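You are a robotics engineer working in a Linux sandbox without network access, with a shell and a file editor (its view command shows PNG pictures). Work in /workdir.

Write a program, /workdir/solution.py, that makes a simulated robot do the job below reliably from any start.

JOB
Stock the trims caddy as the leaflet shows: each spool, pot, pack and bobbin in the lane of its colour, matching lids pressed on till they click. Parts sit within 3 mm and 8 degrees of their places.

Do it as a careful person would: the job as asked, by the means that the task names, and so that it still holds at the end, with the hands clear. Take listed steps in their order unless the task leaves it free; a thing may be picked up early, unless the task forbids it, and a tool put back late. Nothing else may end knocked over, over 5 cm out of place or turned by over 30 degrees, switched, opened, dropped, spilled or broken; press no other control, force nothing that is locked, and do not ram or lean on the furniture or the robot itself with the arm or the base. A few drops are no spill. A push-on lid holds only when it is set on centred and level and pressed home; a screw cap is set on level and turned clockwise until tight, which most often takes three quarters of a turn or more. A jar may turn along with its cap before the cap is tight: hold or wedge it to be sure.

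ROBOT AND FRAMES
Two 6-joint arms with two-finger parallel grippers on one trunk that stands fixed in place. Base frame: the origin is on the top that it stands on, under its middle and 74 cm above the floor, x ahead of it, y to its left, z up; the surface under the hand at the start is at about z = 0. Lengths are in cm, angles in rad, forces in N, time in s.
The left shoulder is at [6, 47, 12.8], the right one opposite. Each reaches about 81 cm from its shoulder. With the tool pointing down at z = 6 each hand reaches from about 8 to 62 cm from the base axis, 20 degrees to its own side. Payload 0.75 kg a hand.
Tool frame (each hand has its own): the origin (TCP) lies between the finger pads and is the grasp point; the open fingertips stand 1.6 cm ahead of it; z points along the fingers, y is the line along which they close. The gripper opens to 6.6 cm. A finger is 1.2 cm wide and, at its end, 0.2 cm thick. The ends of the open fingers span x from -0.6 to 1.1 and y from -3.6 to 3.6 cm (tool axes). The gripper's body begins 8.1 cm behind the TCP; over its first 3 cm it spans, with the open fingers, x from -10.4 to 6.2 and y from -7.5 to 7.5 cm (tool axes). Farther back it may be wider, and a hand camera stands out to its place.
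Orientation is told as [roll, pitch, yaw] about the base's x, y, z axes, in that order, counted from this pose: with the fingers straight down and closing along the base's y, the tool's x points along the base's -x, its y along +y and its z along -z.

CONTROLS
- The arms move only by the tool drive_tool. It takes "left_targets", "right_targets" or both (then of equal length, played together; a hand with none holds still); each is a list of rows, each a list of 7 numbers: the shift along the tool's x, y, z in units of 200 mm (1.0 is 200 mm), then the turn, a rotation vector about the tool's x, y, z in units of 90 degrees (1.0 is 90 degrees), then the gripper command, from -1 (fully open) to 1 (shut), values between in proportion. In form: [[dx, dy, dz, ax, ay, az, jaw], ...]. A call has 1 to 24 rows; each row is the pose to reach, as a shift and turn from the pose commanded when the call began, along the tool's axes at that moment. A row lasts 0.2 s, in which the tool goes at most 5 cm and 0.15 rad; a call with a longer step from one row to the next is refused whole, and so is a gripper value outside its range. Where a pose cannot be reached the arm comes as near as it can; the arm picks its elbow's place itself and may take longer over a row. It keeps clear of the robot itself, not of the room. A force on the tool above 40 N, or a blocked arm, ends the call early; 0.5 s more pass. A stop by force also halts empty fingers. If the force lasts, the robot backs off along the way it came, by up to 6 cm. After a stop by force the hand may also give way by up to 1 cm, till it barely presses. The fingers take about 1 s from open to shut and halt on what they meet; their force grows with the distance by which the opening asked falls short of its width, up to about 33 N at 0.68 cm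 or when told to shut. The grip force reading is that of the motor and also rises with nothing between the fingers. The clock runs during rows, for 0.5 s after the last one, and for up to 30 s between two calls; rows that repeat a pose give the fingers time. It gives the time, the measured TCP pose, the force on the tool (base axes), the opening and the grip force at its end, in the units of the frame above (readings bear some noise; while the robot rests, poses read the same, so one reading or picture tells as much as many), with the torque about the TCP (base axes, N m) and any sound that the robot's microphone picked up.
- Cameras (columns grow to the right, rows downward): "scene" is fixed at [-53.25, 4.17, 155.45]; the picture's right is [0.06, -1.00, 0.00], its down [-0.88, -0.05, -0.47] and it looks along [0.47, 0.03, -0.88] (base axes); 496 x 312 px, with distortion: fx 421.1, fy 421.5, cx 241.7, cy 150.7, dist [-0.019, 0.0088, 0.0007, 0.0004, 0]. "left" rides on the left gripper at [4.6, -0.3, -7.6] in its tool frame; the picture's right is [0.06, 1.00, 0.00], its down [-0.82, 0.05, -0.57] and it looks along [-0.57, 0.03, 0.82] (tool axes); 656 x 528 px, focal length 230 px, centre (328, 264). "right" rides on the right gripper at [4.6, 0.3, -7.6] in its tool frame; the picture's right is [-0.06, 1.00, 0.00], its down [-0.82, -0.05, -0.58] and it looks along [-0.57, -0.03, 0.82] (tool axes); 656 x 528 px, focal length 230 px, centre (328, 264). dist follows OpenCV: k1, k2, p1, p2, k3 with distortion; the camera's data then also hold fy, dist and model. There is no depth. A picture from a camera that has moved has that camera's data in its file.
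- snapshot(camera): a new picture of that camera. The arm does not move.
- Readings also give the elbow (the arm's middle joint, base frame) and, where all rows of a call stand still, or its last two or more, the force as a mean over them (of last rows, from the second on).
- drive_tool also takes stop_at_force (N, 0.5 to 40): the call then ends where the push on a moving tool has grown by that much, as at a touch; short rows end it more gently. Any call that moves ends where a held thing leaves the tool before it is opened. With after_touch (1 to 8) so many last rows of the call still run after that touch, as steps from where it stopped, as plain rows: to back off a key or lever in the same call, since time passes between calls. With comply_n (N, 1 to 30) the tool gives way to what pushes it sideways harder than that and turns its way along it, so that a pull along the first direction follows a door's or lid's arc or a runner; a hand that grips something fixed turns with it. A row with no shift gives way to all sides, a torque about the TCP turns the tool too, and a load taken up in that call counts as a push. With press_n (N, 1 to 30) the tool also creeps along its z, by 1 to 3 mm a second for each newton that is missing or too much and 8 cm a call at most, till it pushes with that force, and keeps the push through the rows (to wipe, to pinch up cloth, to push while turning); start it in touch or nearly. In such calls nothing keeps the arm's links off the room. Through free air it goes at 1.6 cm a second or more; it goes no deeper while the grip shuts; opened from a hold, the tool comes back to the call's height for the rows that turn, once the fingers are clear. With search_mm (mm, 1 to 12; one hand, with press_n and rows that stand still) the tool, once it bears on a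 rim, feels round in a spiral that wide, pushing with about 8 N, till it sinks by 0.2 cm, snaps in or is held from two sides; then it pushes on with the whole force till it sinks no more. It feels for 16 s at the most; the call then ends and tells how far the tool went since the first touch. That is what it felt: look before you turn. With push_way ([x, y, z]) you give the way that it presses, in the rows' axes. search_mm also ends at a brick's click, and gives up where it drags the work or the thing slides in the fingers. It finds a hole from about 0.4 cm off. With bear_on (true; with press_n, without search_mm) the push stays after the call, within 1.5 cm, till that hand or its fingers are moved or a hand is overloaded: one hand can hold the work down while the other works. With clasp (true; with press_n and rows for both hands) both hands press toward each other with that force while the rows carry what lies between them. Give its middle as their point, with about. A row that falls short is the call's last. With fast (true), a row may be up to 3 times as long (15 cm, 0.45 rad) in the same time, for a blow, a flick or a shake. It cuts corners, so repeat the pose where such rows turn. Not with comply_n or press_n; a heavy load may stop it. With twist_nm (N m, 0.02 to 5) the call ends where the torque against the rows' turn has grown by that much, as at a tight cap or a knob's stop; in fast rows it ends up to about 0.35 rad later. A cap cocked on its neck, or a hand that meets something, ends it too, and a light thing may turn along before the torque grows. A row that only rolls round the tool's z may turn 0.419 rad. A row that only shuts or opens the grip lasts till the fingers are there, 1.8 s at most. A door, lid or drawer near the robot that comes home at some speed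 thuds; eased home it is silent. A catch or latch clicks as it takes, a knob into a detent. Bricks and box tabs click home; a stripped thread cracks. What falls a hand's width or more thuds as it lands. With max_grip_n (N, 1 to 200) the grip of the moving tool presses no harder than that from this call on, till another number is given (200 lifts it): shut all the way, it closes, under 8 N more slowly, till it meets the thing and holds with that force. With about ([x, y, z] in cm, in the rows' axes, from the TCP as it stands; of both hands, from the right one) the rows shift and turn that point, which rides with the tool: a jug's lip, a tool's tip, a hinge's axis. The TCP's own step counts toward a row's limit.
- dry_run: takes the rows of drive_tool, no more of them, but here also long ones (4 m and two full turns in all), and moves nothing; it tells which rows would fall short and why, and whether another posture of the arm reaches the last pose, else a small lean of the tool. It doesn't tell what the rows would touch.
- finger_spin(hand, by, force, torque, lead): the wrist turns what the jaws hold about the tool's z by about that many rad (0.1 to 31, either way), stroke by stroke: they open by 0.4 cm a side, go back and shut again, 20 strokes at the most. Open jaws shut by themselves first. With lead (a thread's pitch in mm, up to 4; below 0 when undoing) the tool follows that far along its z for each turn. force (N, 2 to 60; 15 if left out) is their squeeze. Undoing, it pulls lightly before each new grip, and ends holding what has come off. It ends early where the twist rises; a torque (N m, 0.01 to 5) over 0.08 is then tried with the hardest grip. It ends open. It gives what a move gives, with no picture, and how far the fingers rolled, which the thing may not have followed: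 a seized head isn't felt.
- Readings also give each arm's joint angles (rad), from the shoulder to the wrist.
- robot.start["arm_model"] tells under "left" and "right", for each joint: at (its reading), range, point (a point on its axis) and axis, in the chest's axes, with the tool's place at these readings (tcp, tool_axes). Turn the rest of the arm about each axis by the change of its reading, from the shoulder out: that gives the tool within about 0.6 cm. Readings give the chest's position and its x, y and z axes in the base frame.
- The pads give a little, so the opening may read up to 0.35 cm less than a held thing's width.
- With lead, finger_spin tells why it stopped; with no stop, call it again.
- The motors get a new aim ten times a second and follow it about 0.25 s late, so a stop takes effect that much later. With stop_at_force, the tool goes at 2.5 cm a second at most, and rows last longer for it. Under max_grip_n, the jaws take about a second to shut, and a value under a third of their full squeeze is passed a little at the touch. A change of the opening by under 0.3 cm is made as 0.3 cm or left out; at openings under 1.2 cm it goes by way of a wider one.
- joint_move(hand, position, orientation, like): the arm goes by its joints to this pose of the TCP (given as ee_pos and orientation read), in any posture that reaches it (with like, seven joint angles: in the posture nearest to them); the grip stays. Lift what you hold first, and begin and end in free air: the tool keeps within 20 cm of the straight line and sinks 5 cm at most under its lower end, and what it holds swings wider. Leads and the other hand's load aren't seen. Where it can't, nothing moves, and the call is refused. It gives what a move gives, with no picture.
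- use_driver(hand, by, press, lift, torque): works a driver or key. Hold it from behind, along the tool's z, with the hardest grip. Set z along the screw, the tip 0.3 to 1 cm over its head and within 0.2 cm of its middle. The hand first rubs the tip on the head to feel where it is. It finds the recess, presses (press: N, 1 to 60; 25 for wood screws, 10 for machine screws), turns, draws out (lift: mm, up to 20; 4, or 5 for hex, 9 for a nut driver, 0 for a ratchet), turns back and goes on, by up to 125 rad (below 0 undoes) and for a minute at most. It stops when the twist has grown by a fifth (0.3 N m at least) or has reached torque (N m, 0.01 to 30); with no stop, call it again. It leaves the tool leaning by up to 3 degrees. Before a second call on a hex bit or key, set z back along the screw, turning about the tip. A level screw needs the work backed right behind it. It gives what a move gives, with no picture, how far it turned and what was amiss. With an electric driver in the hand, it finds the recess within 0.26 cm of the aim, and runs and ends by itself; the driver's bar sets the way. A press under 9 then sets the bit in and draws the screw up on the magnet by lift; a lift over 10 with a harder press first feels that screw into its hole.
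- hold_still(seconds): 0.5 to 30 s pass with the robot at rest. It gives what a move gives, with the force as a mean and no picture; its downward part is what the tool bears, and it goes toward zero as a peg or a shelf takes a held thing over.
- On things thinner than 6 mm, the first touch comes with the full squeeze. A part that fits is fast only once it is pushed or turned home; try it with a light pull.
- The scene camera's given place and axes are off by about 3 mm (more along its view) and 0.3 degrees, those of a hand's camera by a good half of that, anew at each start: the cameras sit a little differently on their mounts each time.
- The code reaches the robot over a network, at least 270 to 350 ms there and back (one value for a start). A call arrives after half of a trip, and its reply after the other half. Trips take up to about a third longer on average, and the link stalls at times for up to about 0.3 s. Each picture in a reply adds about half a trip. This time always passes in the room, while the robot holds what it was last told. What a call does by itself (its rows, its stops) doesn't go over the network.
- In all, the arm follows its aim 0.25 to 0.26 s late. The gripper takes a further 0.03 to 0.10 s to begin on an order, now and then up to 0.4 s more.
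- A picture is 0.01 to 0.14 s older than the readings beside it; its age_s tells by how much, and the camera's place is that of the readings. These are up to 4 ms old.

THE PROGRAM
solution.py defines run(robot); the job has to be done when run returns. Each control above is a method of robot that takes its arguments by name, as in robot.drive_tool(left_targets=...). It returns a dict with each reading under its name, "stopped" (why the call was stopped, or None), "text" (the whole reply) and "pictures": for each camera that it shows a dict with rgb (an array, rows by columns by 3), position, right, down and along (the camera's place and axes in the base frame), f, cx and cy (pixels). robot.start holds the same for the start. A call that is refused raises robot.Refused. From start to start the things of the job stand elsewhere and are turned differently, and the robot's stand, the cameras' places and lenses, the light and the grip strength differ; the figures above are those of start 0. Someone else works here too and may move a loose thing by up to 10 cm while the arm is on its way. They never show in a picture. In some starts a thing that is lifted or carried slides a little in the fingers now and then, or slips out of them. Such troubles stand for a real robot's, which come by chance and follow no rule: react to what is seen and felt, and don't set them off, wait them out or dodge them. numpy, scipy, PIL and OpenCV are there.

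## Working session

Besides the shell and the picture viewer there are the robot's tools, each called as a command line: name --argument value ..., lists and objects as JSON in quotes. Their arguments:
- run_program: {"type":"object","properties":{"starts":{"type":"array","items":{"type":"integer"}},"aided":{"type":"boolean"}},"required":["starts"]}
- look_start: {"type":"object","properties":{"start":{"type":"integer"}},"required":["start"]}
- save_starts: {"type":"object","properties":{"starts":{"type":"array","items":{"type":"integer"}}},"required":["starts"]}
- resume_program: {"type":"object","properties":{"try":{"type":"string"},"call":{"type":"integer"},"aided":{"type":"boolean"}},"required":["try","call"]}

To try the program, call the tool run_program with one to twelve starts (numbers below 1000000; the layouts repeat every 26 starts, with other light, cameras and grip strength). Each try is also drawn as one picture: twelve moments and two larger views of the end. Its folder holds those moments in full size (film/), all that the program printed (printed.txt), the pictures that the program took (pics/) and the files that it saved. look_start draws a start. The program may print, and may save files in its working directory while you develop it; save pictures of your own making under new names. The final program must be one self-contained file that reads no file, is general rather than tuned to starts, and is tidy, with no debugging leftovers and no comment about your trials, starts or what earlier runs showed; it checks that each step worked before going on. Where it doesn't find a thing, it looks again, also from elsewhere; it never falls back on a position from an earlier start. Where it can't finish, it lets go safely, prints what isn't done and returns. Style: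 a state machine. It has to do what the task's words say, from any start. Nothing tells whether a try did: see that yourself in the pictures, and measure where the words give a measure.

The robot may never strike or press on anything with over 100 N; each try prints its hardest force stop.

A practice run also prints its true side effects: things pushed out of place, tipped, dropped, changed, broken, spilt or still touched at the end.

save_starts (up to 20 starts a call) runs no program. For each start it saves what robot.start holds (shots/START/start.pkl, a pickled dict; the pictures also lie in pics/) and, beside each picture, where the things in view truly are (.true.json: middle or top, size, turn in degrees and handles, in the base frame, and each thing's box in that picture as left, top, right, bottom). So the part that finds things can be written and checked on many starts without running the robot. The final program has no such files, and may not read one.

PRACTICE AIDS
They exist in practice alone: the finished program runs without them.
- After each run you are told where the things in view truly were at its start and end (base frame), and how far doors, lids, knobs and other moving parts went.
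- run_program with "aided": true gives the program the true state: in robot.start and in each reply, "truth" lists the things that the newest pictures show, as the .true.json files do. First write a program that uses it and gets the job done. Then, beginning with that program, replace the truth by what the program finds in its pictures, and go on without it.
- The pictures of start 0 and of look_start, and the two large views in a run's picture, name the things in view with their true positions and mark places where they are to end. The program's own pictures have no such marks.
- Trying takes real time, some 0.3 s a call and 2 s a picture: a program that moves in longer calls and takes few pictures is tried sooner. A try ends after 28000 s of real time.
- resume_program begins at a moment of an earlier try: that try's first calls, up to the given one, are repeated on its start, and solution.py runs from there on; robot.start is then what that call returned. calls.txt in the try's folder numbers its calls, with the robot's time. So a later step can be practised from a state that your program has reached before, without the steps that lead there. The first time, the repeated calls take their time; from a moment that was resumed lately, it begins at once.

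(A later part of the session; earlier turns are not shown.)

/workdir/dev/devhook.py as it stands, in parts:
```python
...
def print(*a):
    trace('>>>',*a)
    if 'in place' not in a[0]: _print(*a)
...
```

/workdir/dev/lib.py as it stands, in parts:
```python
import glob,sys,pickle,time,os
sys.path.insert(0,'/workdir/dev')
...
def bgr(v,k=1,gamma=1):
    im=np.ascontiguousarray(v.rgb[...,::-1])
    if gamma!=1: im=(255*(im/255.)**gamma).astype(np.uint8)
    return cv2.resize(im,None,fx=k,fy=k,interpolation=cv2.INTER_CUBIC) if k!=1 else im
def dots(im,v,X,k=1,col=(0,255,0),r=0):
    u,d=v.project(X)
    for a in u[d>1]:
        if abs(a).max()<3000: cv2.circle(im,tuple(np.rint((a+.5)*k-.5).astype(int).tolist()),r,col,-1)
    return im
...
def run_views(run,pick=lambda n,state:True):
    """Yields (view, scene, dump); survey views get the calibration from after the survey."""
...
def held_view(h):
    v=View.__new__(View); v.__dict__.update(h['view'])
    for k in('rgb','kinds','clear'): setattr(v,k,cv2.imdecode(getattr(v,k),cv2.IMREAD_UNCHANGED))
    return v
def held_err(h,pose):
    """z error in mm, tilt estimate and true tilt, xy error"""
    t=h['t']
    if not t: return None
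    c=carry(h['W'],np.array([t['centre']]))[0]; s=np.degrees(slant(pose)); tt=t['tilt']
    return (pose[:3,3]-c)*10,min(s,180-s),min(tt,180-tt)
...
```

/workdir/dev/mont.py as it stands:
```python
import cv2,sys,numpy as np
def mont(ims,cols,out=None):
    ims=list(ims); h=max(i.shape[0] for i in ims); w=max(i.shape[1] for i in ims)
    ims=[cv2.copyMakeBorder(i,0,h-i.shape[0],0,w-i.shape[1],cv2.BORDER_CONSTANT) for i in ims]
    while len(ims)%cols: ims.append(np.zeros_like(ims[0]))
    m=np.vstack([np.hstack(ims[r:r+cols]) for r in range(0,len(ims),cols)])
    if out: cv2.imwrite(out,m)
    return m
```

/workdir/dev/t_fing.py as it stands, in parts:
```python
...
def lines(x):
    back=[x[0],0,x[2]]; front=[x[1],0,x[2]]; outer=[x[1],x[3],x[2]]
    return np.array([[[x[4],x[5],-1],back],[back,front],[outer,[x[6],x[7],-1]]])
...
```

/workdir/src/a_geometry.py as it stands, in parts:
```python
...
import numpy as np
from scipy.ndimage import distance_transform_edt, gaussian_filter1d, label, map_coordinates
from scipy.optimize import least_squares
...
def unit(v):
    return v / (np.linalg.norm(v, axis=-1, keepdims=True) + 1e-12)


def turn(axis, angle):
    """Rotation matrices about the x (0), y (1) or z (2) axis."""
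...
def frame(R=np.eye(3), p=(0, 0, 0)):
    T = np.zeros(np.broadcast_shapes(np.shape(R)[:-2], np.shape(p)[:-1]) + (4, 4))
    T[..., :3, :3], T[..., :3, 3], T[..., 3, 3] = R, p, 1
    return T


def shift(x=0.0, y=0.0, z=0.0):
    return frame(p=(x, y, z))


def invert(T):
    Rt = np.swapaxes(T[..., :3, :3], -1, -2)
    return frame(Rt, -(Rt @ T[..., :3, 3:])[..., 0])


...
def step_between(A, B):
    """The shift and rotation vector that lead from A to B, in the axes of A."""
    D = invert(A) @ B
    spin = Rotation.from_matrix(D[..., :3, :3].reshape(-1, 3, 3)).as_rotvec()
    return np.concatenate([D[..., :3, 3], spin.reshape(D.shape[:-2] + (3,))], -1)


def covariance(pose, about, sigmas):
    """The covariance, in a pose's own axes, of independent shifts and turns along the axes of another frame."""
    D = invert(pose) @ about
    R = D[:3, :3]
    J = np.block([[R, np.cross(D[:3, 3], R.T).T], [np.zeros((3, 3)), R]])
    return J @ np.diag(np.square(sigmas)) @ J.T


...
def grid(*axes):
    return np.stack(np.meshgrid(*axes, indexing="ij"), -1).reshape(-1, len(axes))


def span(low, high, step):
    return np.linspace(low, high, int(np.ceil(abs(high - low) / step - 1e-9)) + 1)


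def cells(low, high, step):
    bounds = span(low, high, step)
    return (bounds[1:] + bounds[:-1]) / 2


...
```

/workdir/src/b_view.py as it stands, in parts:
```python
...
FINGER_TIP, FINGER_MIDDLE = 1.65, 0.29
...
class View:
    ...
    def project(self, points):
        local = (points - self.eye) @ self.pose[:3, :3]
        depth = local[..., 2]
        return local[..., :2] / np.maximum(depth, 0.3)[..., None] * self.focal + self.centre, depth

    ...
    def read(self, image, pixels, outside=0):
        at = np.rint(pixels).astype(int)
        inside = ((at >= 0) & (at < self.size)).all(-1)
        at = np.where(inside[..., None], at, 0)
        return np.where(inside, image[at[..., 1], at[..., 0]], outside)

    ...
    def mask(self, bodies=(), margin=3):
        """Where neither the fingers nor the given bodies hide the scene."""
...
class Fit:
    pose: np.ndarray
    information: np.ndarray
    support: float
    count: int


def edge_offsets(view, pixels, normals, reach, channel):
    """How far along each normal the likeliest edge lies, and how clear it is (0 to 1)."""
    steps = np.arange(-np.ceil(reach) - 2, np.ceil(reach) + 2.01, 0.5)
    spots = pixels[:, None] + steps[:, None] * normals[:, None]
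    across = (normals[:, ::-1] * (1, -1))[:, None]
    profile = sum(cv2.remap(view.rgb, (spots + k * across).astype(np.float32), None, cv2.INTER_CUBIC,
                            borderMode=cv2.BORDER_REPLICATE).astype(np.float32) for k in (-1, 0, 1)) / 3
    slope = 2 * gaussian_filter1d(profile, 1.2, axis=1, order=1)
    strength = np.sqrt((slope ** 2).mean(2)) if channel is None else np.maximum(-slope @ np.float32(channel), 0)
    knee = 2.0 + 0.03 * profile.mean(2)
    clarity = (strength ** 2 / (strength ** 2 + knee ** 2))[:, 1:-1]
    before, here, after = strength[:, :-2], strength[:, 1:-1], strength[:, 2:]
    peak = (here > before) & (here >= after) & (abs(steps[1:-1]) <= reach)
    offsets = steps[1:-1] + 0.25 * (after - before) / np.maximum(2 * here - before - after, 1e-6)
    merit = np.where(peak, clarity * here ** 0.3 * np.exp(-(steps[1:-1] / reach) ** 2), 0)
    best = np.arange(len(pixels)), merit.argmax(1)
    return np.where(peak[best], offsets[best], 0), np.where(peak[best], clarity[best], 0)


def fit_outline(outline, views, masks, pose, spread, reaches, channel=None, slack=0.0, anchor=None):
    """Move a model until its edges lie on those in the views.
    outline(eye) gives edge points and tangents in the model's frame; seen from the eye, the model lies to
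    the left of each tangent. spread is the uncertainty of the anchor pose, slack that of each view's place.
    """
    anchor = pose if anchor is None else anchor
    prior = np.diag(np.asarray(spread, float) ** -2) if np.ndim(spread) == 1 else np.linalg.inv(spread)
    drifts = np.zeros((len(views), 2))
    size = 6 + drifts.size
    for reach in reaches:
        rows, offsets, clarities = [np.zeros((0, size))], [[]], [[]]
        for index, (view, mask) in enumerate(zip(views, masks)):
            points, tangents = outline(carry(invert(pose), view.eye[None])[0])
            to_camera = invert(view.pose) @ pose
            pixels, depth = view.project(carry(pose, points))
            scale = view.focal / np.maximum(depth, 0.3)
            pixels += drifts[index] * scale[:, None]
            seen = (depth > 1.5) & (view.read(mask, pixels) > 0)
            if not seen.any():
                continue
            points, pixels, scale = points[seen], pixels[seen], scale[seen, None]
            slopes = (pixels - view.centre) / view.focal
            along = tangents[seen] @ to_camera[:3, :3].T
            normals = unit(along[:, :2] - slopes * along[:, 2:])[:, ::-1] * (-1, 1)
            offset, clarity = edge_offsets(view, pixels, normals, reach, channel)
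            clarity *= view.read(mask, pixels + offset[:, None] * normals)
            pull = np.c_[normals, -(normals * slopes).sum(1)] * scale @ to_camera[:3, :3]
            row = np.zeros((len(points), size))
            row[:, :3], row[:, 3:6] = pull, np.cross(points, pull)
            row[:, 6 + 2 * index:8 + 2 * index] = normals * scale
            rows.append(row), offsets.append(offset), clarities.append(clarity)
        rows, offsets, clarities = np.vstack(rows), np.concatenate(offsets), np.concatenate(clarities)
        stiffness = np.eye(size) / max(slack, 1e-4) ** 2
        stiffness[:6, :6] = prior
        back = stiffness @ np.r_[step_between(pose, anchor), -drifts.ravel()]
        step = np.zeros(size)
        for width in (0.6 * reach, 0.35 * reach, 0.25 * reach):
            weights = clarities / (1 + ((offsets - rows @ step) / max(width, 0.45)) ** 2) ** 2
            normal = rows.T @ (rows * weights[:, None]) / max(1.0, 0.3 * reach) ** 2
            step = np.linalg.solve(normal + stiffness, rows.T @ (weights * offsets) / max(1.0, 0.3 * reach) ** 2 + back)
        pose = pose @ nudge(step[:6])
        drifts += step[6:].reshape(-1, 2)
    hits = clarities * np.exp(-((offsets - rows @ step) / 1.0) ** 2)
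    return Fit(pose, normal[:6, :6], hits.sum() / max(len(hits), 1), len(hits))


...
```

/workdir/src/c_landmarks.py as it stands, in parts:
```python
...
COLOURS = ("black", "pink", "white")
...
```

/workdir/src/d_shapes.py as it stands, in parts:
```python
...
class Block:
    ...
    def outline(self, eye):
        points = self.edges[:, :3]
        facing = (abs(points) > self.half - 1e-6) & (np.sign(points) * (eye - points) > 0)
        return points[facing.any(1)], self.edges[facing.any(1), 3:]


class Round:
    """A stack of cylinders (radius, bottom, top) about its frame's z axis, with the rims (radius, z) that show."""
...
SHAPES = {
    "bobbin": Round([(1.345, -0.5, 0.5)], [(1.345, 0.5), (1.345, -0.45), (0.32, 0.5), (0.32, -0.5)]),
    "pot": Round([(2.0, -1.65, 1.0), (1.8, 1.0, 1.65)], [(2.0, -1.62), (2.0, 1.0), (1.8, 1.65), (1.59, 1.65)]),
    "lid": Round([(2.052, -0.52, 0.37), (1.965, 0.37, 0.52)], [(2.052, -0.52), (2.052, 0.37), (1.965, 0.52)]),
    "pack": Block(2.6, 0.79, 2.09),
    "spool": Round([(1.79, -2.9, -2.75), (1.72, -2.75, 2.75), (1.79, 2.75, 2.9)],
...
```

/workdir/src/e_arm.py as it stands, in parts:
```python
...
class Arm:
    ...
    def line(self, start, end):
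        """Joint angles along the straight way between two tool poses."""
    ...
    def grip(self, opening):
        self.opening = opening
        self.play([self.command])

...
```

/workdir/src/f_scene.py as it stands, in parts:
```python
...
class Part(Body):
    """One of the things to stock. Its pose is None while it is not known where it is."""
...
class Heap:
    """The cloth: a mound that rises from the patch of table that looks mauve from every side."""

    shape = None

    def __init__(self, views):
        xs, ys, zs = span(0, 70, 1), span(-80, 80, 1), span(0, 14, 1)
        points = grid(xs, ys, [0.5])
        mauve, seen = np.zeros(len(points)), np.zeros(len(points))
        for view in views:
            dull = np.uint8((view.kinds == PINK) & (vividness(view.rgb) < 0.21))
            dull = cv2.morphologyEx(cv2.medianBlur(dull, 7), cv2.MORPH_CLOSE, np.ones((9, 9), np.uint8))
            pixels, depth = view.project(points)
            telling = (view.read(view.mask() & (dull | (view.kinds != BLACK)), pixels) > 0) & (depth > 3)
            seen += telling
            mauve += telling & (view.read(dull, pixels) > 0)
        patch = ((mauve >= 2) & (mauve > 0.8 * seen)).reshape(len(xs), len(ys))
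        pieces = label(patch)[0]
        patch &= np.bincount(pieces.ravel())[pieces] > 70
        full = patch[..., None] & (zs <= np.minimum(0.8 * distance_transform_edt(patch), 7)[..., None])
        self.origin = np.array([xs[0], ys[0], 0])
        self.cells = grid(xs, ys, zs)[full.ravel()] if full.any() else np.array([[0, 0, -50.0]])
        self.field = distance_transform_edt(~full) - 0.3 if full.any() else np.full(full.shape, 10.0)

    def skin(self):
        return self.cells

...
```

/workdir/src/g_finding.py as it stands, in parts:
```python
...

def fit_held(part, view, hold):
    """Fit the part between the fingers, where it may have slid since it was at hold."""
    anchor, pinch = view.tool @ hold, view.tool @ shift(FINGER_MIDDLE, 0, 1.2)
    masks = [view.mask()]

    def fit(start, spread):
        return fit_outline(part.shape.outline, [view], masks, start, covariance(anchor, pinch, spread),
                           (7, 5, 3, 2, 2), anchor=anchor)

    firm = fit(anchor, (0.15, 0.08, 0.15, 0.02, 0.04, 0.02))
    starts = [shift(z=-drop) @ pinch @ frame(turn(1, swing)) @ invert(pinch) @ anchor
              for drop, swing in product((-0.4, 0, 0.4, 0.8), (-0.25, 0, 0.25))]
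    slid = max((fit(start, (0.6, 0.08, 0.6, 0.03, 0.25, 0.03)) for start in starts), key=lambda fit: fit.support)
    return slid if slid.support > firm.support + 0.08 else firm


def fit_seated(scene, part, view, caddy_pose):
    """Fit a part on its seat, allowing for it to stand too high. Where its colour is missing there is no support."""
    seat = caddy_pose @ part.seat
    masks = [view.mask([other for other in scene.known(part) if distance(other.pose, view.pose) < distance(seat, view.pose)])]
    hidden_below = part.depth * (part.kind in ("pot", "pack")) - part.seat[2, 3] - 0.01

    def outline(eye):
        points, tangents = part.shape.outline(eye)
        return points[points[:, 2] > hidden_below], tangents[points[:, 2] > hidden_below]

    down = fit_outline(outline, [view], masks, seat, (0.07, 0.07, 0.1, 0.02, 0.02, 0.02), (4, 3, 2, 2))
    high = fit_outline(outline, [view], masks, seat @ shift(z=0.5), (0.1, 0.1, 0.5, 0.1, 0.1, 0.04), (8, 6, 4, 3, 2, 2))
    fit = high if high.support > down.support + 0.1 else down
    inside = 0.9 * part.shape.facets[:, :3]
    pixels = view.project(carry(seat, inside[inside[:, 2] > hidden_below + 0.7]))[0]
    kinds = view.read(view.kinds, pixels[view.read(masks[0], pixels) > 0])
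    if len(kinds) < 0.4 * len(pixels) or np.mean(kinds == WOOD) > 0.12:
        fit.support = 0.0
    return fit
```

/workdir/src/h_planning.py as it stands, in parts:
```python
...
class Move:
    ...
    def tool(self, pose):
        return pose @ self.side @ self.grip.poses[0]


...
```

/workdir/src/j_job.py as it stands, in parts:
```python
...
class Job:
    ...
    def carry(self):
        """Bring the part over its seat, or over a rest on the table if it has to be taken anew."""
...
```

```bash
cd /workdir; python - <<'E'
import re
def sub(f,a,b,n=1):
    s=open(f).read(); assert s.count(a)>=1,(f,a); open(f,'w').write(s.replace(a,b) if n==0 else s.replace(a,b,n))
f='src/b_view.py'
sub(f,"rows, offsets, clarities = [np.zeros((0, size))], [[]], [[]]","rows, offsets, clarities, lengths = [np.zeros((0, size))], [[]], [[]], [[]]")
sub(f,"""            normals = unit(along[:, :2] - slopes * along[:, 2:])[:, ::-1] * (-1, 1)
""","""            along = along[:, :2] - slopes * along[:, 2:]
            normals = unit(along)[:, ::-1] * (-1, 1)
""")
sub(f,"""            rows.append(row), offsets.append(offset), clarities.append(clarity)
        rows, offsets, clarities = np.vstack(rows), np.concatenate(offsets), np.concatenate(clarities)
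""","""            length = np.minimum(1.25 * np.linalg.norm(along, axis=1), 1)
            rows.append(row), offsets.append(offset), clarities.append(clarity * length), lengths.append(length)
        rows, offsets, clarities, lengths = map(np.concatenate, (rows, offsets, clarities, lengths))
""")
sub(f,"hits.sum() / max(len(hits), 1), len(hits))","hits.sum() / max(lengths.sum(), 1), lengths.sum())")
sub(f,"""    support: float
    count: int""","""    support: float
    count: float""")
f='src/d_shapes.py'
sub(f,"""        points = self.edges[:, :3]
        facing = (abs(points) > self.half - 1e-6) & (np.sign(points) * (eye - points) > 0)
        return points[facing.any(1)], self.edges[facing.any(1), 3:]
""","""        \"\"\"Its silhouette, and the creases between faces that both show well.\"\"\"
        points = self.edges[:, :3]
        facing = (abs(points) > self.half - 1e-6) * np.sign(points) * unit(eye - points)
        shown = ((facing > 0).sum(1) == 1) | ((facing > 0.06).sum(1) == 2)
        return points[shown], self.edges[shown, 3:]
""")
E
cat > dev/t_held.py <<'E'
exec(open('/workdir/dev/lib.py').read())
H=pickle.load(open('/workdir/dev/held.pkl','rb'))
from collections import defaultdict
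G=defaultdict(list)
for h in H:
    if h['state'] in('grasp','carry','insert') and h['t']: G[h['run'],h['grasp']].append(h)
def both(part,view,hold):
    anchor, pinch = view.tool @ hold, view.tool @ shift(FINGER_MIDDLE, 0, 1.2)
    masks=[view.mask()]; across=hold[1,:3]; width=2*abs(across)@part.shape.half
    squash=np.eye(3)-np.outer(across,across)*max(0,1-(view.gap+.07)/(2*part.shape.half[np.argmax(abs(across))]))*(part.kind=='pack')
    def outline(eye):
        p,t=part.shape.outline(eye); return p@squash,t
    def fit(start, spread): return fit_outline(outline, [view], masks, start, covariance(anchor, pinch, spread),(7, 5, 3, 2, 2), anchor=anchor)
    firm = fit(anchor, (0.15, 0.08, 0.15, 0.02, 0.02, 0.02))
    starts = [shift(z=-drop) @ pinch @ frame(turn(1, swing)) @ invert(pinch) @ anchor for drop, swing in product((-0.4, 0, 0.4, 0.8), (-0.25, 0, 0.25))]
    return firm,[fit(start, (0.6, 0.08, 0.6, 0.03, 0.25, 0.03)) for start in starts]
rng=np.random.default_rng(int(sys.argv[1])); out=[]
for k,hs in list(G.items())[int(sys.argv[1])::2]:
    part=Part(hs[0]['kind'],hs[0]['colour']); hold=hs[0]['hold']
    for h in hs[:3]:
        v=held_view(h); firm,slid=both(part,v,hold)
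        def rec(f,ref): return f.support,f.count,step_between(ref,f.pose),held_err(h,f.pose)
        out.append(dict(k=k,n=h['n'],kind=part.kind,state=h['state'],gap=v.gap,sim=None,firm=rec(firm,v.tool@hold),slid=[rec(f,v.tool@hold) for f in slid]))
        best=max(slid,key=lambda f:f.support); e=held_err(h,firm.pose)
        f=firm if abs(e[1]-e[2])<2.5 and firm.support>best.support-.15 else best
        hold=invert(v.tool)@f.pose; e=held_err(h,f.pose)
        if h['state']=='carry' and abs(e[1]-e[2])<2.5 and abs(e[0][2])<2.5:
            for _ in range(2):
                drop,swing=rng.uniform(0,.7),rng.uniform(-.2,.2)*(rng.random()<.6); pinch=v.tool@shift(FINGER_MIDDLE,0,1.2)
                old=invert(v.tool)@shift(z=drop)@pinch@frame(turn(1,swing))@invert(pinch)@f.pose
                firm,slid=both(part,v,old)
                out.append(dict(k=k,n=h['n'],kind=part.kind,state='sim',gap=v.gap,sim=(drop,swing),firm=rec(firm,f.pose),slid=[rec(s,f.pose) for s in slid],moves=[step_between(v.tool@old,s.pose) for s in slid]))
pickle.dump(out,open('/tmp/held%s.pkl'%sys.argv[1],'wb'))
E
time (OMP_NUM_THREADS=1 python dev/t_held.py 0 & OMP_NUM_THREADS=1 python dev/t_held.py 1; wait)
cat > dev/t_held2.py <<'E'
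import pickle,numpy as np
np.set_printoptions(suppress=True,linewidth=170,precision=2)
O=pickle.load(open('/tmp/held0.pkl','rb'))+pickle.load(open('/tmp/held1.pkl','rb'))
def off(step,kind): return np.linalg.norm(step[:3])*10,np.degrees(np.linalg.norm(step[3:] if kind=='pack' else step[3:5]))
print('real views where slid is better by >0.03 and differs')
for o in O:
    if o['sim']: continue
    b=max(o['slid'],key=lambda s:s[0]); f=o['firm']; d=off(b[2]-f[2],o['kind'])
    if (b[0]>f[0]+.03 and (d[0]>2 or d[1]>3)) or abs(f[3][1]-f[3][2])>3.5: print(o['k'][0][-2:],o['n'],o['kind'],o['state'],'firm %.2f/%d z%.0f %.0f'%(f[0],f[1],f[3][0][2],f[3][1]),'slid %.2f/%d z%.0f %.0f'%(b[0],b[1],b[3][0][2],b[3][1]),'true',f[3][2],'d %.0fmm %.0f'%d)
for kind in('bobbin','pot','lid','pack','spool'):
    R=[o for o in O if o['kind']==kind and not o['sim']]; S=[o for o in O if o['kind']==kind and o['sim']]
    print(kind,'firm support pct',np.percentile([o['firm'][0] for o in R],[0,5,25,50]),'z err',np.percentile([o['firm'][3][0][2] for o in R],[0,5,50,95,100]))
    bad=[o for o in S if off(o['firm'][2],kind)[0]>2 or off(o['firm'][2],kind)[1]>3]
    gain=np.array([max(s[0] for s in o['slid'])-o['firm'][0] for o in bad]); right=np.array([(lambda d:d[0]<2 and d[1]<3)(off(max(o['slid'],key=lambda s:s[0])[2],kind)) for o in bad])
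    print('   sims',len(S),'firm wrong',len(bad),'gain pct',np.percentile(gain,[5,10,25,50]),'slid right',right.mean().round(2),'firm sup',np.percentile([o['firm'][0] for o in bad],[50,75,90]))
E
python dev/t_held2.py
```

```text
real views where slid is better by >0.03 and differs
13 191 pot carry firm 0.30/130 z10 1 slid 0.52/142 z2 4 true 2 d 8mm 3
29 261 pot grasp firm 0.48/136 z-4 1 slid 0.68/127 z-0 0 true 0 d 4mm 1
29 521 spool grasp firm 0.78/51 z0 90 slid 0.82/49 z-2 85 true 90 d 2mm 5
41 499 spool carry firm 0.52/110 z-1 1 slid 0.62/109 z-0 2 true 1 d 3mm 1
41 501 spool insert firm 0.55/109 z-1 1 slid 0.64/109 z-0 0 true 1 d 3mm 1
43 152 pot grasp firm 0.46/129 z-1 20 slid 0.64/146 z-8 30 true 16 d 7mm 10
43 155 pot carry firm 0.61/147 z-5 1 slid 0.61/147 z-5 1 true 15 d 0mm 0
43 157 pot insert firm 0.58/146 z-7 1 slid 0.57/148 z-7 1 true 14 d 0mm 0
13 82 bobbin grasp firm 0.81/51 z-0 0 slid 0.90/58 z-0 14 true 0 d 1mm 14
13 213 pot grasp firm 0.55/130 z3 1 slid 0.62/135 z-0 0 true 0 d 3mm 1
27 654 spool grasp firm 0.71/70 z-3 90 slid 0.84/69 z1 89 true 90 d 4mm 1
27 656 spool carry firm 0.54/62 z-2 1 slid 0.89/62 z-0 1 true 1 d 3mm 1
29 391 pack grasp firm 0.87/97 z-3 86 slid 0.88/97 z-3 86 true 90 d 0mm 0
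29 393 pack carry firm 0.79/97 z-4 0 slid 0.79/95 z-3 0 true 5 d 0mm 0
29 448 pack grasp firm 0.70/47 z-1 1 slid 0.73/57 z1 2 true 1 d 2mm 3
33 162 bobbin grasp firm 0.35/65 z1 18 slid 0.70/59 z-1 4 true 1 d 3mm 17
33 167 bobbin carry firm 0.62/59 z-2 0 slid 0.63/56 z-2 1 true 4 d 0mm 1
33 666 pack grasp firm 0.72/48 z-1 2 slid 0.86/43 z1 1 true 1 d 2mm 3
33 668 pack carry firm 0.65/47 z-1 3 slid 0.77/40 z1 3 true 5 d 2mm 1
33 670 pack insert firm 0.77/48 z-2 4 slid 0.82/41 z0 4 true 6 d 2mm 0
35 263 pot grasp firm 0.53/135 z-4 1 slid 0.69/128 z-0 0 true 0 d 4mm 1
35 437 pack grasp firm 0.40/122 z-0 87 slid 0.76/91 z-1 80 true 84 d 1mm 14
35 440 pack carry firm 0.72/81 z-1 4 slid 0.81/80 z-0 3 true 1 d 2mm 6
35 532 spool grasp firm 0.43/65 z-2 68 slid 0.60/63 z1 64 true 65 d 4mm 3
37 538 spool grasp firm 0.68/109 z-1 0 slid 0.79/108 z-0 1 true 0 d 2mm 1
41 382 pack grasp firm 0.36/89 z-0 90 slid 0.40/94 z0 86 true 86 d 1mm 4
41 386 pack carry firm 0.43/95 z5 2 slid 0.89/123 z1 4 true 3 d 4mm 2
43 178 pot grasp firm 0.40/135 z0 4 slid 0.66/134 z-1 0 true 0 d 1mm 3
43 380 pack grasp firm 0.89/43 z2 90 slid 0.93/42 z-1 82 true 90 d 3mm 8
43 491 spool carry firm 0.76/61 z-1 0 slid 0.83/61 z-1 6 true 1 d 3mm 6
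bobbin firm support pct [0.35 0.67 0.73 0.78] z err [-2.93 -2.17 -0.87  1.17  1.48]
   sims 62 firm wrong 41 gain pct [0.13 0.15 0.17 0.26] slid right 0.93 firm sup [0.5  0.6  0.63]
pot firm support pct [0.3  0.53 0.61 0.65] z err [-6.5  -3.49 -1.04  0.98  9.85]
   sims 66 firm wrong 52 gain pct [0.03 0.04 0.12 0.2 ] slid right 0.75 firm sup [0.41 0.52 0.59]
lid firm support pct [0.49 0.56 0.63 0.68] z err [-2.26 -1.28  0.03  2.15  5.41]
   sims 68 firm wrong 32 gain pct [0.16 0.2  0.24 0.34] slid right 0.97 firm sup [0.38 0.45 0.47]
pack firm support pct [0.36 0.55 0.69 0.74] z err [-4.1  -2.36 -0.59  1.2   5.46]
   sims 64 firm wrong 32 gain pct [0.06 0.08 0.11 0.18] slid right 0.81 firm sup [0.48 0.58 0.64]
spool firm support pct [0.43 0.55 0.7  0.74] z err [-2.88 -2.07 -0.49  0.79  2.26]
   sims 68 firm wrong 37 gain pct [0.06 0.15 0.24 0.34] slid right 0.89 firm sup [0.41 0.46 0.66]
real	0m30.333s
user	0m57.732s
sys	0m1.174s
```

```bash
cd /workdir; cat > /tmp/a.py <<'E'
exec(open('/workdir/dev/lib.py').read())
H=pickle.load(open('/workdir/dev/held.pkl','rb'))
ims=[]
for run,n in(('43',152),('43',157),('13',82),('29',261),('13',191),('43',178)):
    h=next(h for h in H if h['run'].endswith(run) and h['n']==n)
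    v=held_view(h); p=Part(h['kind'],h['colour']); f=fit_held(p,v,h['hold']); k=2
    im=bgr(v,k,.6)
    for pose,col in((v.tool@h['hold'],(0,255,0)),(f.pose,(0,0,255))):
        P,_=p.shape.outline(carry(invert(pose),v.eye[None])[0]); dots(im,v,carry(pose,P)[::2],k,col,1)
    ims.append(im[130*k:380*k,220*k:440*k])
cv2.imwrite('/workdir/v/a.png',np.vstack([np.hstack(ims[:3]),np.hstack(ims[3:])]))
E
python /tmp/a.py; grep -n -A9 "approach black pot" runs/017_start43/trace.txt | cut -c1-130
```

```text
147:[141 283s] approach black pot true at [50.5, -28.2, 2.1]|16
148-   plan right cost 0.1 lean 18 grip [0.29 0.   1.7 ] 0 rest None
149-   Caddy #144 0.00/0 [0. 0. 0. 0. 0. 0.]
150-   track #144 0.55/196 [-1.   0.3  0.3 -0.3  1.5  0.7]
151-   track #146 0.51/387 [-0.   0.3  0.3 -0.8 -0.   1.2]
152-[146 295s] grasp  
153-      slide #148 z 3.59 [-1.1  0.1 -0.3] [ 9.2  4.6 -1.1] gap 5.4
154-   held #152 0.62/151 [ 3.  -0.2 -6.9  0.2 10.5 -0. ] true at [50.3, -28.2, 7.6]|16
155-[152 304s] carry  
156-   held #155 0.61/152 [-0.1 -0.   0.1  0.1 -0.1 -0. ] true seat [0.1 0.6 8.9]|15
```

View /workdir/v/a.png

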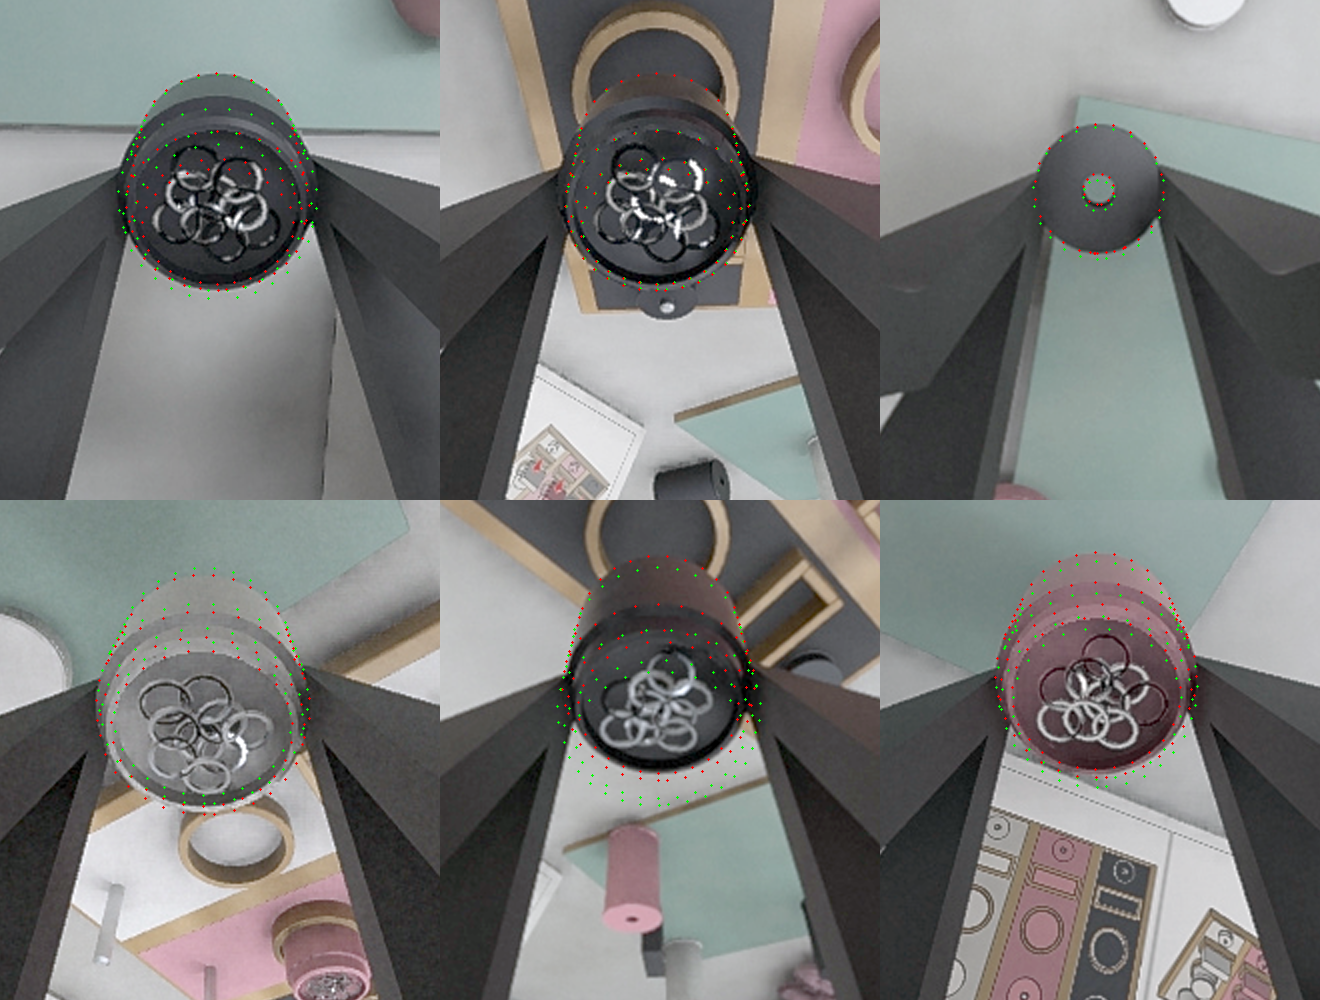

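```bash
cd /workdir; python - <<'E'
def sub(f,a,b,n=1):
    s=open(f).read(); assert s.count(a)>=1,(f,a); open(f,'w').write(s.replace(a,b) if n==0 else s.replace(a,b,n))
f='src/b_view.py'
sub(f,"""    profile = sum(cv2.remap(view.rgb, (spots + k * across).astype(np.float32), None, cv2.INTER_CUBIC,
                            borderMode=cv2.BORDER_REPLICATE).astype(np.float32) for k in (-1, 0, 1)) / 3
    slope = 2 * gaussian_filter1d(profile, 1.2, axis=1, order=1)
    strength = np.sqrt((slope ** 2).mean(2)) if channel is None else np.maximum(-slope @ np.float32(channel), 0)
    knee = 2.0 + 0.03 * profile.mean(2)
    clarity = (strength ** 2 / (strength ** 2 + knee ** 2))[:, 1:-1]
""","""    lines = [cv2.remap(view.rgb, (spots + k * across).astype(np.float32), None, cv2.INTER_CUBIC,
                       borderMode=cv2.BORDER_REPLICATE).astype(np.float32) for k in (-1.5, 0, 1.5)]
    profile = sum(lines) / 3
    slope = 2 * gaussian_filter1d(profile, 1.2, axis=1, order=1)
    skew = gaussian_filter1d(lines[2] - lines[0], 1.2, axis=1) / 3
    strength = np.sqrt((slope ** 2).mean(2)) if channel is None else np.maximum(-slope @ np.float32(channel), 0)
    doubt = (2.0 + 0.03 * profile.mean(2)) ** 2 + SKEW * (skew ** 2).mean(2) * (channel is None)
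    clarity = (strength ** 2 / (strength ** 2 + doubt))[:, 1:-1]
""")
sub(f,"def edge_offsets","SKEW = float(os.environ.get('SKEW',10))\ndef edge_offsets")
E
sed -i 's/^import glob,sys,pickle,time,os/import glob,sys,pickle,time,os/' dev/lib.py
cat > dev/t_held2.py <<'E'
import pickle,numpy as np,sys
np.set_printoptions(suppress=True,linewidth=170,precision=2)
O=pickle.load(open('/tmp/held0.pkl','rb'))+pickle.load(open('/tmp/held1.pkl','rb'))
def off(step,kind): return np.linalg.norm(step[:3])*10,np.degrees(np.linalg.norm(step[3:] if kind=='pack' else step[3:5]))
def choose(o,a,b,c):
    moves=o.get('moves') or [s[2] for s in o['slid']]
    sc=[s[0]-a-b*np.linalg.norm(m[:3])-c*np.linalg.norm(m[3:]) for s,m in zip(o['slid'],moves)]
    return o['slid'][int(np.argmax(sc))] if max(sc)>o['firm'][0] else o['firm']
for par in((.08,0,0),(.02,.1,.5),(.02,.05,.3),(.01,.05,.4),(.03,.05,.15)):
    R=[o for o in O if not o['sim']]; S=[o for o in O if o['sim']]
    E=[choose(o,*par)[3] for o in R]; bad=[(o['k'][0][-2:],o['n'],o['kind'][:2],round(e[0][2]),round(e[1]-e[2])) for o,e in zip(R,E) if abs(e[1]-e[2])>3.5 or abs(e[0][2])>3.5]
    D=np.array([off(choose(o,*par)[2],o['kind']) for o in S])
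    print(par,'real bad',len(bad),'/',len(R),'sim wrong',((D[:,0]>2)|(D[:,1]>3)).sum(),'gross',((D[:,0]>4)|(D[:,1]>6)).sum(),'/',len(S))
    if par==(.02,.05,.3): print('    ',bad)
print({k:np.percentile([o['firm'][0] for o in O if o['kind']==k and not o['sim']],[5,50]) for k in('bobbin','pot','lid','pack','spool')})
E
for s in 0 6 20; do echo SKEW $s; (SKEW=$s OMP_NUM_THREADS=1 python dev/t_held.py 0 & SKEW=$s OMP_NUM_THREADS=1 python dev/t_held.py 1; wait); python dev/t_held2.py; done
```

```text
SKEW 0
(0.08, 0, 0) real bad 12 / 510 sim wrong 38 gross 12 / 326
(0.02, 0.1, 0.5) real bad 11 / 510 sim wrong 37 gross 14 / 326
(0.02, 0.05, 0.3) real bad 12 / 510 sim wrong 32 gross 10 / 326
     [('33', 198, 'po', -4, 1), ('33', 499, 'li', 5, 0), ('43', 152, 'po', -5, 5), ('43', 155, 'po', -5, -14), ('43', 157, 'po', -7, -13), ('29', 391, 'pa', -3, -4), ('29', 393, 'pa', -4, -5), ('29', 395, 'pa', -4, -3), ('29', 450, 'pa', 5, 1), ('33', 367, 'po', -4, 1), ('35', 437, 'pa', -1, -5), ('41', 382, 'pa', 0, 4)]
(0.01, 0.05, 0.4) real bad 11 / 510 sim wrong 32 gross 11 / 326
(0.03, 0.05, 0.15) real bad 12 / 510 sim wrong 32 gross 10 / 326
{'bobbin': array([0.68, 0.79]), 'pot': array([0.53, 0.64]), 'lid': array([0.56, 0.69]), 'pack': array([0.54, 0.74]), 'spool': array([0.56, 0.75])}
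SKEW 6
(0.08, 0, 0) real bad 10 / 510 sim wrong 30 gross 7 / 334
(0.02, 0.1, 0.5) real bad 7 / 510 sim wrong 29 gross 9 / 334
(0.02, 0.05, 0.3) real bad 8 / 510 sim wrong 23 gross 7 / 334
     [('33', 198, 'po', -4, 1), ('33', 499, 'li', 5, 0), ('43', 152, 'po', -5, 5), ('43', 155, 'po', -5, -14), ('43', 157, 'po', -7, -13), ('29', 450, 'pa', 5, 1), ('33', 367, 'po', -4, 1), ('41', 382, 'pa', 4, 1)]
(0.01, 0.05, 0.4) real bad 8 / 510 sim wrong 24 gross 7 / 334
(0.03, 0.05, 0.15) real bad 10 / 510 sim wrong 23 gross 6 / 334
{'bobbin': array([0.58, 0.71]), 'pot': array([0.44, 0.6 ]), 'lid': array([0.49, 0.63]), 'pack': array([0.5 , 0.69]), 'spool': array([0.5, 0.7])}
SKEW 20
(0.08, 0, 0) real bad 10 / 510 sim wrong 24 gross 11 / 336
(0.02, 0.1, 0.5) real bad 7 / 510 sim wrong 26 gross 9 / 336
(0.02, 0.05, 0.3) real bad 9 / 510 sim wrong 20 gross 7 / 336
     [('26', 136, 'bo', -1, 6), ('33', 198, 'po', -4, 1), ('33', 499, 'li', 5, 0), ('43', 152, 'po', -5, 5), ('43', 155, 'po', -4, -2), ('43', 157, 'po', -5, -1), ('29', 450, 'pa', 5, 1), ('33', 167, 'bo', -1, -4), ('33', 367, 'po', -4, 1)]
(0.01, 0.05, 0.4) real bad 8 / 510 sim wrong 21 gross 8 / 336
(0.03, 0.05, 0.15) real bad 9 / 510 sim wrong 24 gross 10 / 336
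{'bobbin': array([0.49, 0.64]), 'pot': array([0.41, 0.54]), 'lid': array([0.41, 0.56]), 'pack': array([0.45, 0.64]), 'spool': array([0.46, 0.65])}
```

```bash
cd /workdir; cat > /tmp/a.py <<'E'
exec(open('/workdir/dev/lib.py').read())
H=pickle.load(open('/workdir/dev/held.pkl','rb'))
# mean edge strength in (r,z) for pots
from collections import defaultdict
ims=[]
for col in COLOURS:
  A=[]
  for h in H:
    if h['kind']!='pot' or h['colour']!=col or h['state'] not in('carry','grasp') or not h['t']: continue
    v=held_view(h); p=Part('pot',col); f=fit_held(p,v,h['hold']); e=held_err(h,f.pose)
    if abs(e[1]-e[2])>2 or abs(e[0][2])>2.5: continue
    eye=carry(invert(f.pose),v.eye[None])[0]; a0=np.arctan2(eye[1],eye[0]); lean=np.degrees(np.arctan2(np.hypot(*eye[:2]),eye[2]))
    prof=np.r_[[(2,z) for z in span(-2,1,.02)],[(r,1) for r in span(2,1.8,.02)],[(1.8,z) for z in span(1,1.65,.02)],[(r,1.65) for r in span(1.8,1.2,.02)]]
    an=a0+np.linspace(-.6,.6,15); P=np.stack([prof[:,0,None]*np.cos(an),prof[:,0,None]*np.sin(an),prof[:,1,None]+0*an],-1)
    u=v.project(carry(f.pose,P.reshape(-1,3)))[0].astype(np.float32).reshape(len(prof),-1,2)
    A.append((lean,cv2.remap(v.rgb,u,None,cv2.INTER_CUBIC).mean(1)))
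  A.sort(key=lambda a:a[0]); print(col,[round(a[0]) for a in A])
  ims.append(np.array([a[1] for a in A])); ims.append(np.zeros((1,len(prof),3)))
im=np.vstack(ims); im=(255*(im/255)**.6).astype(np.uint8)[...,::-1]; im=cv2.resize(im,None,fx=5,fy=10,interpolation=cv2.INTER_NEAREST)
im=np.vstack([np.full((30,im.shape[1],3),255,np.uint8),im])
for i,(r,z) in enumerate(prof):
    if i%15==0: cv2.putText(im,'%.1f,%.2f'%(r,z),(i*5,12),0,.35,(0,0,0)); cv2.line(im,(i*5+2,15),(i*5+2,30),(0,0,255))
cv2.imwrite('v/a.png',im)
E
SKEW=6 python /tmp/a.py
```

```text
black [25, 25, 25, 25, 25, 30, 35, 35, 35, 36, 36, 36, 42, 44, 44, 44, 45, 45]
pink [23, 23, 24, 25, 25, 25, 26, 26, 26, 26, 27, 27, 34, 34, 42, 42, 43, 43, 44, 44]
white [24, 24, 24, 24, 25, 25, 25, 25, 26, 26, 26, 26, 26, 26, 27, 27, 34, 34, 43, 43, 44, 44, 45, 45]
```

View /workdir/v/a.png

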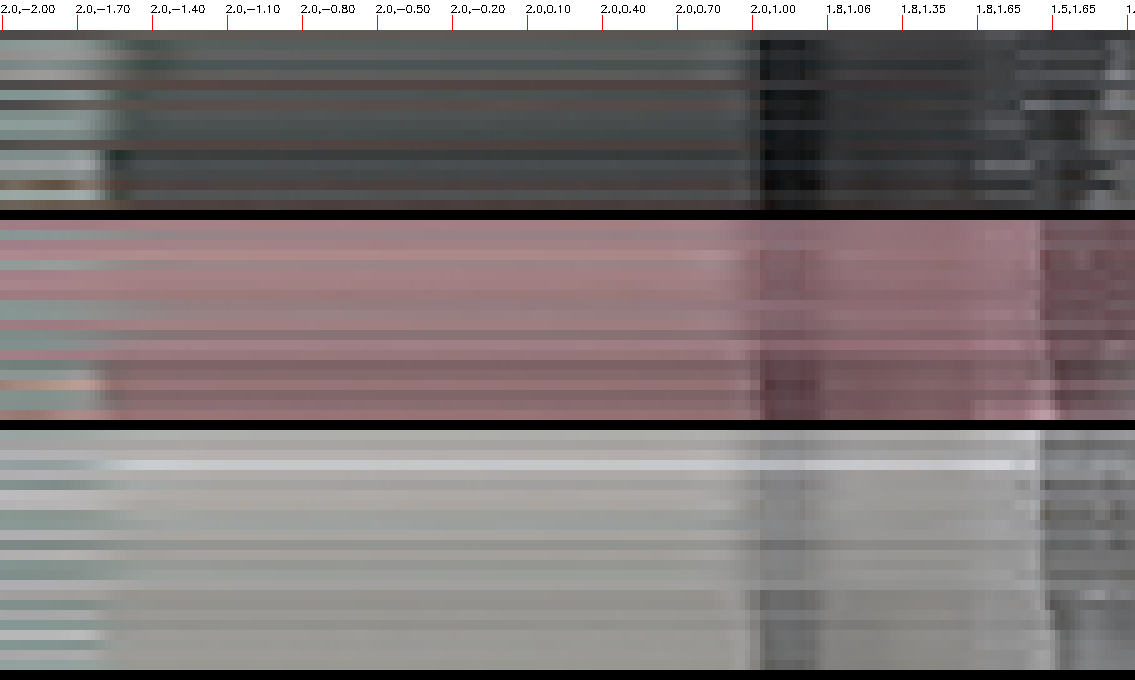

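```bash
cd /workdir; cat > /tmp/a.py <<'E'
exec(open('/workdir/dev/lib.py').read())
H=[h for h in pickle.load(open('/workdir/dev/held.pkl','rb')) if h['kind']=='pot' and h['state'] in('carry','grasp','insert') and h['t']]
V=[held_view(h) for h in H]
for name,rims in dict(old=[(2.0, -1.62), (2.0, 1.0), (1.8, 1.65), (1.59, 1.65)],a=[(2.0, -1.62), (2.0, 1.0), (1.8, 1.65), (1.56, 1.65)],b=[(2.0, -1.62), (2.0, 1.0),(1.8,1.01), (1.8, 1.65), (1.59, 1.65)],c=[(2.0, -1.62), (2.0, 1.0),(1.8,1.01), (1.8, 1.65), (1.56, 1.65)],d=[(2.0, -1.62), (2.0, 1.0),(1.8,1.01), (1.8, 1.65), (1.53, 1.65)]).items():
    SHAPES['pot']=Round([(2.0, -1.65, 1.0), (1.8, 1.0, 1.65)],rims); R=[]
    for h,v in zip(H,V):
        f=fit_held(Part('pot','pink'),v,h['hold']); e=held_err(h,f.pose); R.append((f.support,e[0][2],abs(e[1]-e[2]),h['n']))
    R=np.array(R); print(name,R[:,:3].mean(0),R[:,1].std().round(2),R[R[:,2]>3.5][:,[3,2]].round().tolist())
E
SKEW=6 python /tmp/a.py
```

```text
old [ 0.58 -1.11  0.94] 1.53 [[270.0, 4.0], [152.0, 14.0], [155.0, 14.0], [157.0, 14.0], [163.0, 14.0]]
a [ 0.58 -0.72  0.95] 1.61 [[152.0, 10.0], [155.0, 14.0], [157.0, 13.0], [163.0, 14.0]]
b [ 0.59 -1.1   0.87] 1.44 [[270.0, 4.0], [152.0, 7.0], [155.0, 14.0], [157.0, 13.0], [163.0, 14.0]]
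c [ 0.59 -0.76  0.92] 1.57 [[152.0, 10.0], [155.0, 14.0], [157.0, 13.0], [163.0, 14.0]]
d [ 0.55 -0.99  0.99] 1.74 [[152.0, 11.0], [155.0, 14.0], [157.0, 13.0], [163.0, 14.0]]
```

```bash
cd /workdir; sed -i 's/\[(2.0, -1.62), (2.0, 1.0), (1.8, 1.65), (1.59, 1.65)\]),/\n                 [(2.0, -1.62), (2.0, 1.0), (1.8, 1.01), (1.8, 1.65), (1.575, 1.65)]),/; ' src/d_shapes.py; sed -i 's/(1.8, 1.0, 1.65)\], $/(1.8, 1.0, 1.65)],/' src/d_shapes.py; grep -n -A2 '"pot": Round' src/d_shapes.py
python - <<'E'
s=open('/workdir/dev/t_held.py').read()
a=s.index("    starts = ["); b=s.index("rng=np")
s=s[:a]+'''    moves = np.random.default_rng(0).standard_normal((N, 4)) * (0.2, 0.2, 0.3, 0.12) + (0, 0, 0.2, 0)
    starts = [shift(z=-drop) @ pinch @ frame(turn(1, swing), (x, 0, z)) @ invert(pinch) @ anchor for x, z, drop, swing in moves]
    return firm,[fit(start, (0.6, 0.08, 0.6, 0.03, 0.15, 0.03)) for start in starts]
N=int(os.environ.get('N',30))
'''+s[b:]
open('/workdir/dev/t_held.py','w').write(s)
E
for s in 6; do echo SKEW $s; time (N=36 SKEW=$s OMP_NUM_THREADS=1 python dev/t_held.py 0 & N=36 SKEW=$s OMP_NUM_THREADS=1 python dev/t_held.py 1; wait); python dev/t_held2.py; done
```

```text
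93:    "pot": Round([(2.0, -1.65, 1.0), (1.8, 1.0, 1.65)],
94-                 [(2.0, -1.62), (2.0, 1.0), (1.8, 1.01), (1.8, 1.65), (1.575, 1.65)]),
95-    "lid": Round([(2.052, -0.52, 0.37), (1.965, 0.37, 0.52)], [(2.052, -0.52), (2.052, 0.37), (1.965, 0.52)]),
SKEW 6
(0.08, 0, 0) real bad 6 / 510 sim wrong 17 gross 5 / 332
(0.02, 0.1, 0.5) real bad 5 / 510 sim wrong 21 gross 6 / 332
(0.02, 0.05, 0.3) real bad 6 / 510 sim wrong 18 gross 5 / 332
     [('29', 521, 'sp', -1, -4), ('33', 198, 'po', -4, 1), ('33', 499, 'li', 5, 0), ('29', 450, 'pa', 5, 1), ('33', 167, 'bo', -2, -4), ('33', 367, 'po', -4, 1)]
(0.01, 0.05, 0.4) real bad 6 / 510 sim wrong 19 gross 6 / 332
(0.03, 0.05, 0.15) real bad 7 / 510 sim wrong 20 gross 8 / 332
{'bobbin': array([0.57, 0.71]), 'pot': array([0.48, 0.61]), 'lid': array([0.49, 0.63]), 'pack': array([0.5 , 0.69]), 'spool': array([0.5, 0.7])}
real	1m35.183s
user	3m4.405s
sys	0m0.719s
```

```bash
cd /workdir; cat > dev/ed.py <<'E'
def sub(f,a,b,n=1):
    f='/workdir/src/'+f if '/' not in f else f
    s=open(f).read(); assert s.count(a)>=1,(f,a); open(f,'w').write(s.replace(a,b) if n==0 else s.replace(a,b,n))
def block(f,start,end,new):
    """Replace from the line that begins with start up to (not including) the one that begins with end."""
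    f='/workdir/src/'+f if '/' not in f else f
    s=open(f).read(); a=s.index(start); b=s.index(end,a+1) if end else len(s); open(f,'w').write(s[:a]+new+s[b:])
E
python - <<'E'
exec(open('/workdir/dev/ed.py').read())
sub('b_view.py',"SKEW = float(os.environ.get('SKEW',10))\n","")
sub('b_view.py',"SKEW * (skew","6 * (skew")
sub('a_geometry.py',"from scipy.ndimage import distance_transform_edt, gaussian_filter1d, label, map_coordinates","from scipy.ndimage import binary_closing, binary_fill_holes, distance_transform_edt, gaussian_filter1d, label, map_coordinates")
block('g_finding.py',"def fit_held","def fit_seated",'''def fit_held(part, view, hold):
    """Fit the part between the fingers, where it may have slid since it was at hold. A pack gives in the grip."""
    anchor, pinch = view.tool @ hold, view.tool @ shift(FINGER_MIDDLE, 0, 1.2)
    masks, across, squeezed = [view.mask()], hold[1, :3], np.eye(3)
    if part.kind == "pack":
        squeezed -= np.outer(across, across) * max(0, 1 - (view.gap + 0.05) / (2 * part.shape.half[abs(across).argmax()]))

    def outline(eye):
        points, tangents = part.shape.outline(eye)
        return points @ squeezed, tangents

    def fit(start, spread):
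        return fit_outline(outline, [view], masks, start, covariance(anchor, pinch, spread), (7, 5, 3, 2, 2), anchor=anchor)

    def merit(slid):
        step = step_between(anchor, slid.pose)
        return slid.support - 0.02 - 0.08 * np.linalg.norm(step[:3]) - 0.4 * np.linalg.norm(step[3:])

    firm = fit(anchor, (0.15, 0.08, 0.15, 0.02, 0.02, 0.02))
    slides = np.random.default_rng(0).standard_normal((36, 4)) * (0.2, 0.2, 0.3, 0.12) + (0, 0, 0.2, 0)
    starts = [shift(z=-drop) @ pinch @ frame(turn(1, swing), (x, 0, z)) @ invert(pinch) @ anchor for x, z, drop, swing in slides]
    slid = max((fit(start, (0.6, 0.08, 0.6, 0.03, 0.15, 0.03)) for start in starts), key=merit)
    return slid if merit(slid) > firm.support else firm


''')
block('f_scene.py',"        patch = ((mauve","    def skin",'''        patch = binary_closing(((mauve >= 2) & (mauve > 0.7 * seen)).reshape(len(xs), len(ys)), iterations=2)
        pieces = label(patch)[0]
        patch = binary_fill_holes(patch & (np.bincount(pieces.ravel())[pieces] > 70))
        full = patch[..., None] & (zs <= np.minimum(1.4 * distance_transform_edt(patch) - 0.5, 8)[..., None])
        self.origin = np.array([xs[0], ys[0], 0])
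        self.cells, self.field = np.array([[0, 0, -50.0]]), np.full(full.shape, 10.0)
        if full.any():
            outside = distance_transform_edt(~full) - distance_transform_edt(full) + full - 0.5
            self.cells, self.field = grid(xs, ys, zs)[full.ravel()], np.maximum(outside, 0.45 + 0.4 * outside)

''')
sub('f_scene.py','''looks mauve from every side."""''','''looks mauve from every side.

    It is soft, so distances into it count for less.
    """''')
E
cat > /tmp/a.py <<'E'
exec(open('/workdir/dev/lib.py').read())
ims=[]
for run in('017_start35','017_start41','017_start43','017_start29'):
    V=[v for v,sc,d in run_views(run,lambda n,s:s=='survey')]; hp=Heap(V)
    t=next(v.truth['pink sleep shorts'] for v in V if 'pink sleep shorts' in v.truth); print(run,t['centre'],t['top_z'],np.array(t['corners']).min(0),np.array(t['corners']).max(0),hp.cells.min(0),hp.cells.max(0))
    for v in (V[-5],V[-2]):
        im=bgr(v,1,.7); c=hp.cells; top=c[[not (c==p+(0,0,1)).all(1).any() for p in c]]; dots(im,v,top,1,(0,255,255),1); ims.append(cv2.resize(im,None,fx=.5,fy=.5,interpolation=cv2.INTER_AREA))
cv2.imwrite('/workdir/v/a.png',np.vstack([np.hstack(ims[::2]),np.hstack(ims[1::2])]))
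E
python /tmp/a.py
```

```text
017_start35 [33.9, 56.0, 3.2] 9.5 [18.7 49.2  1. ] [45.9 65.9  4.3] [18. 46.  0.] [49. 78.  8.]Traceback (most recent call last):
  File "/tmp/a.py", line 5, in <module>
    t=next(v.truth['pink sleep shorts'] for v in V if 'pink sleep shorts' in v.truth); print(run,t['centre'],t['top_z'],np.array(t['corners']).min(0),np.array(t['corners']).max(0),hp.cells.min(0),hp.cells.max(0))
StopIteration
```

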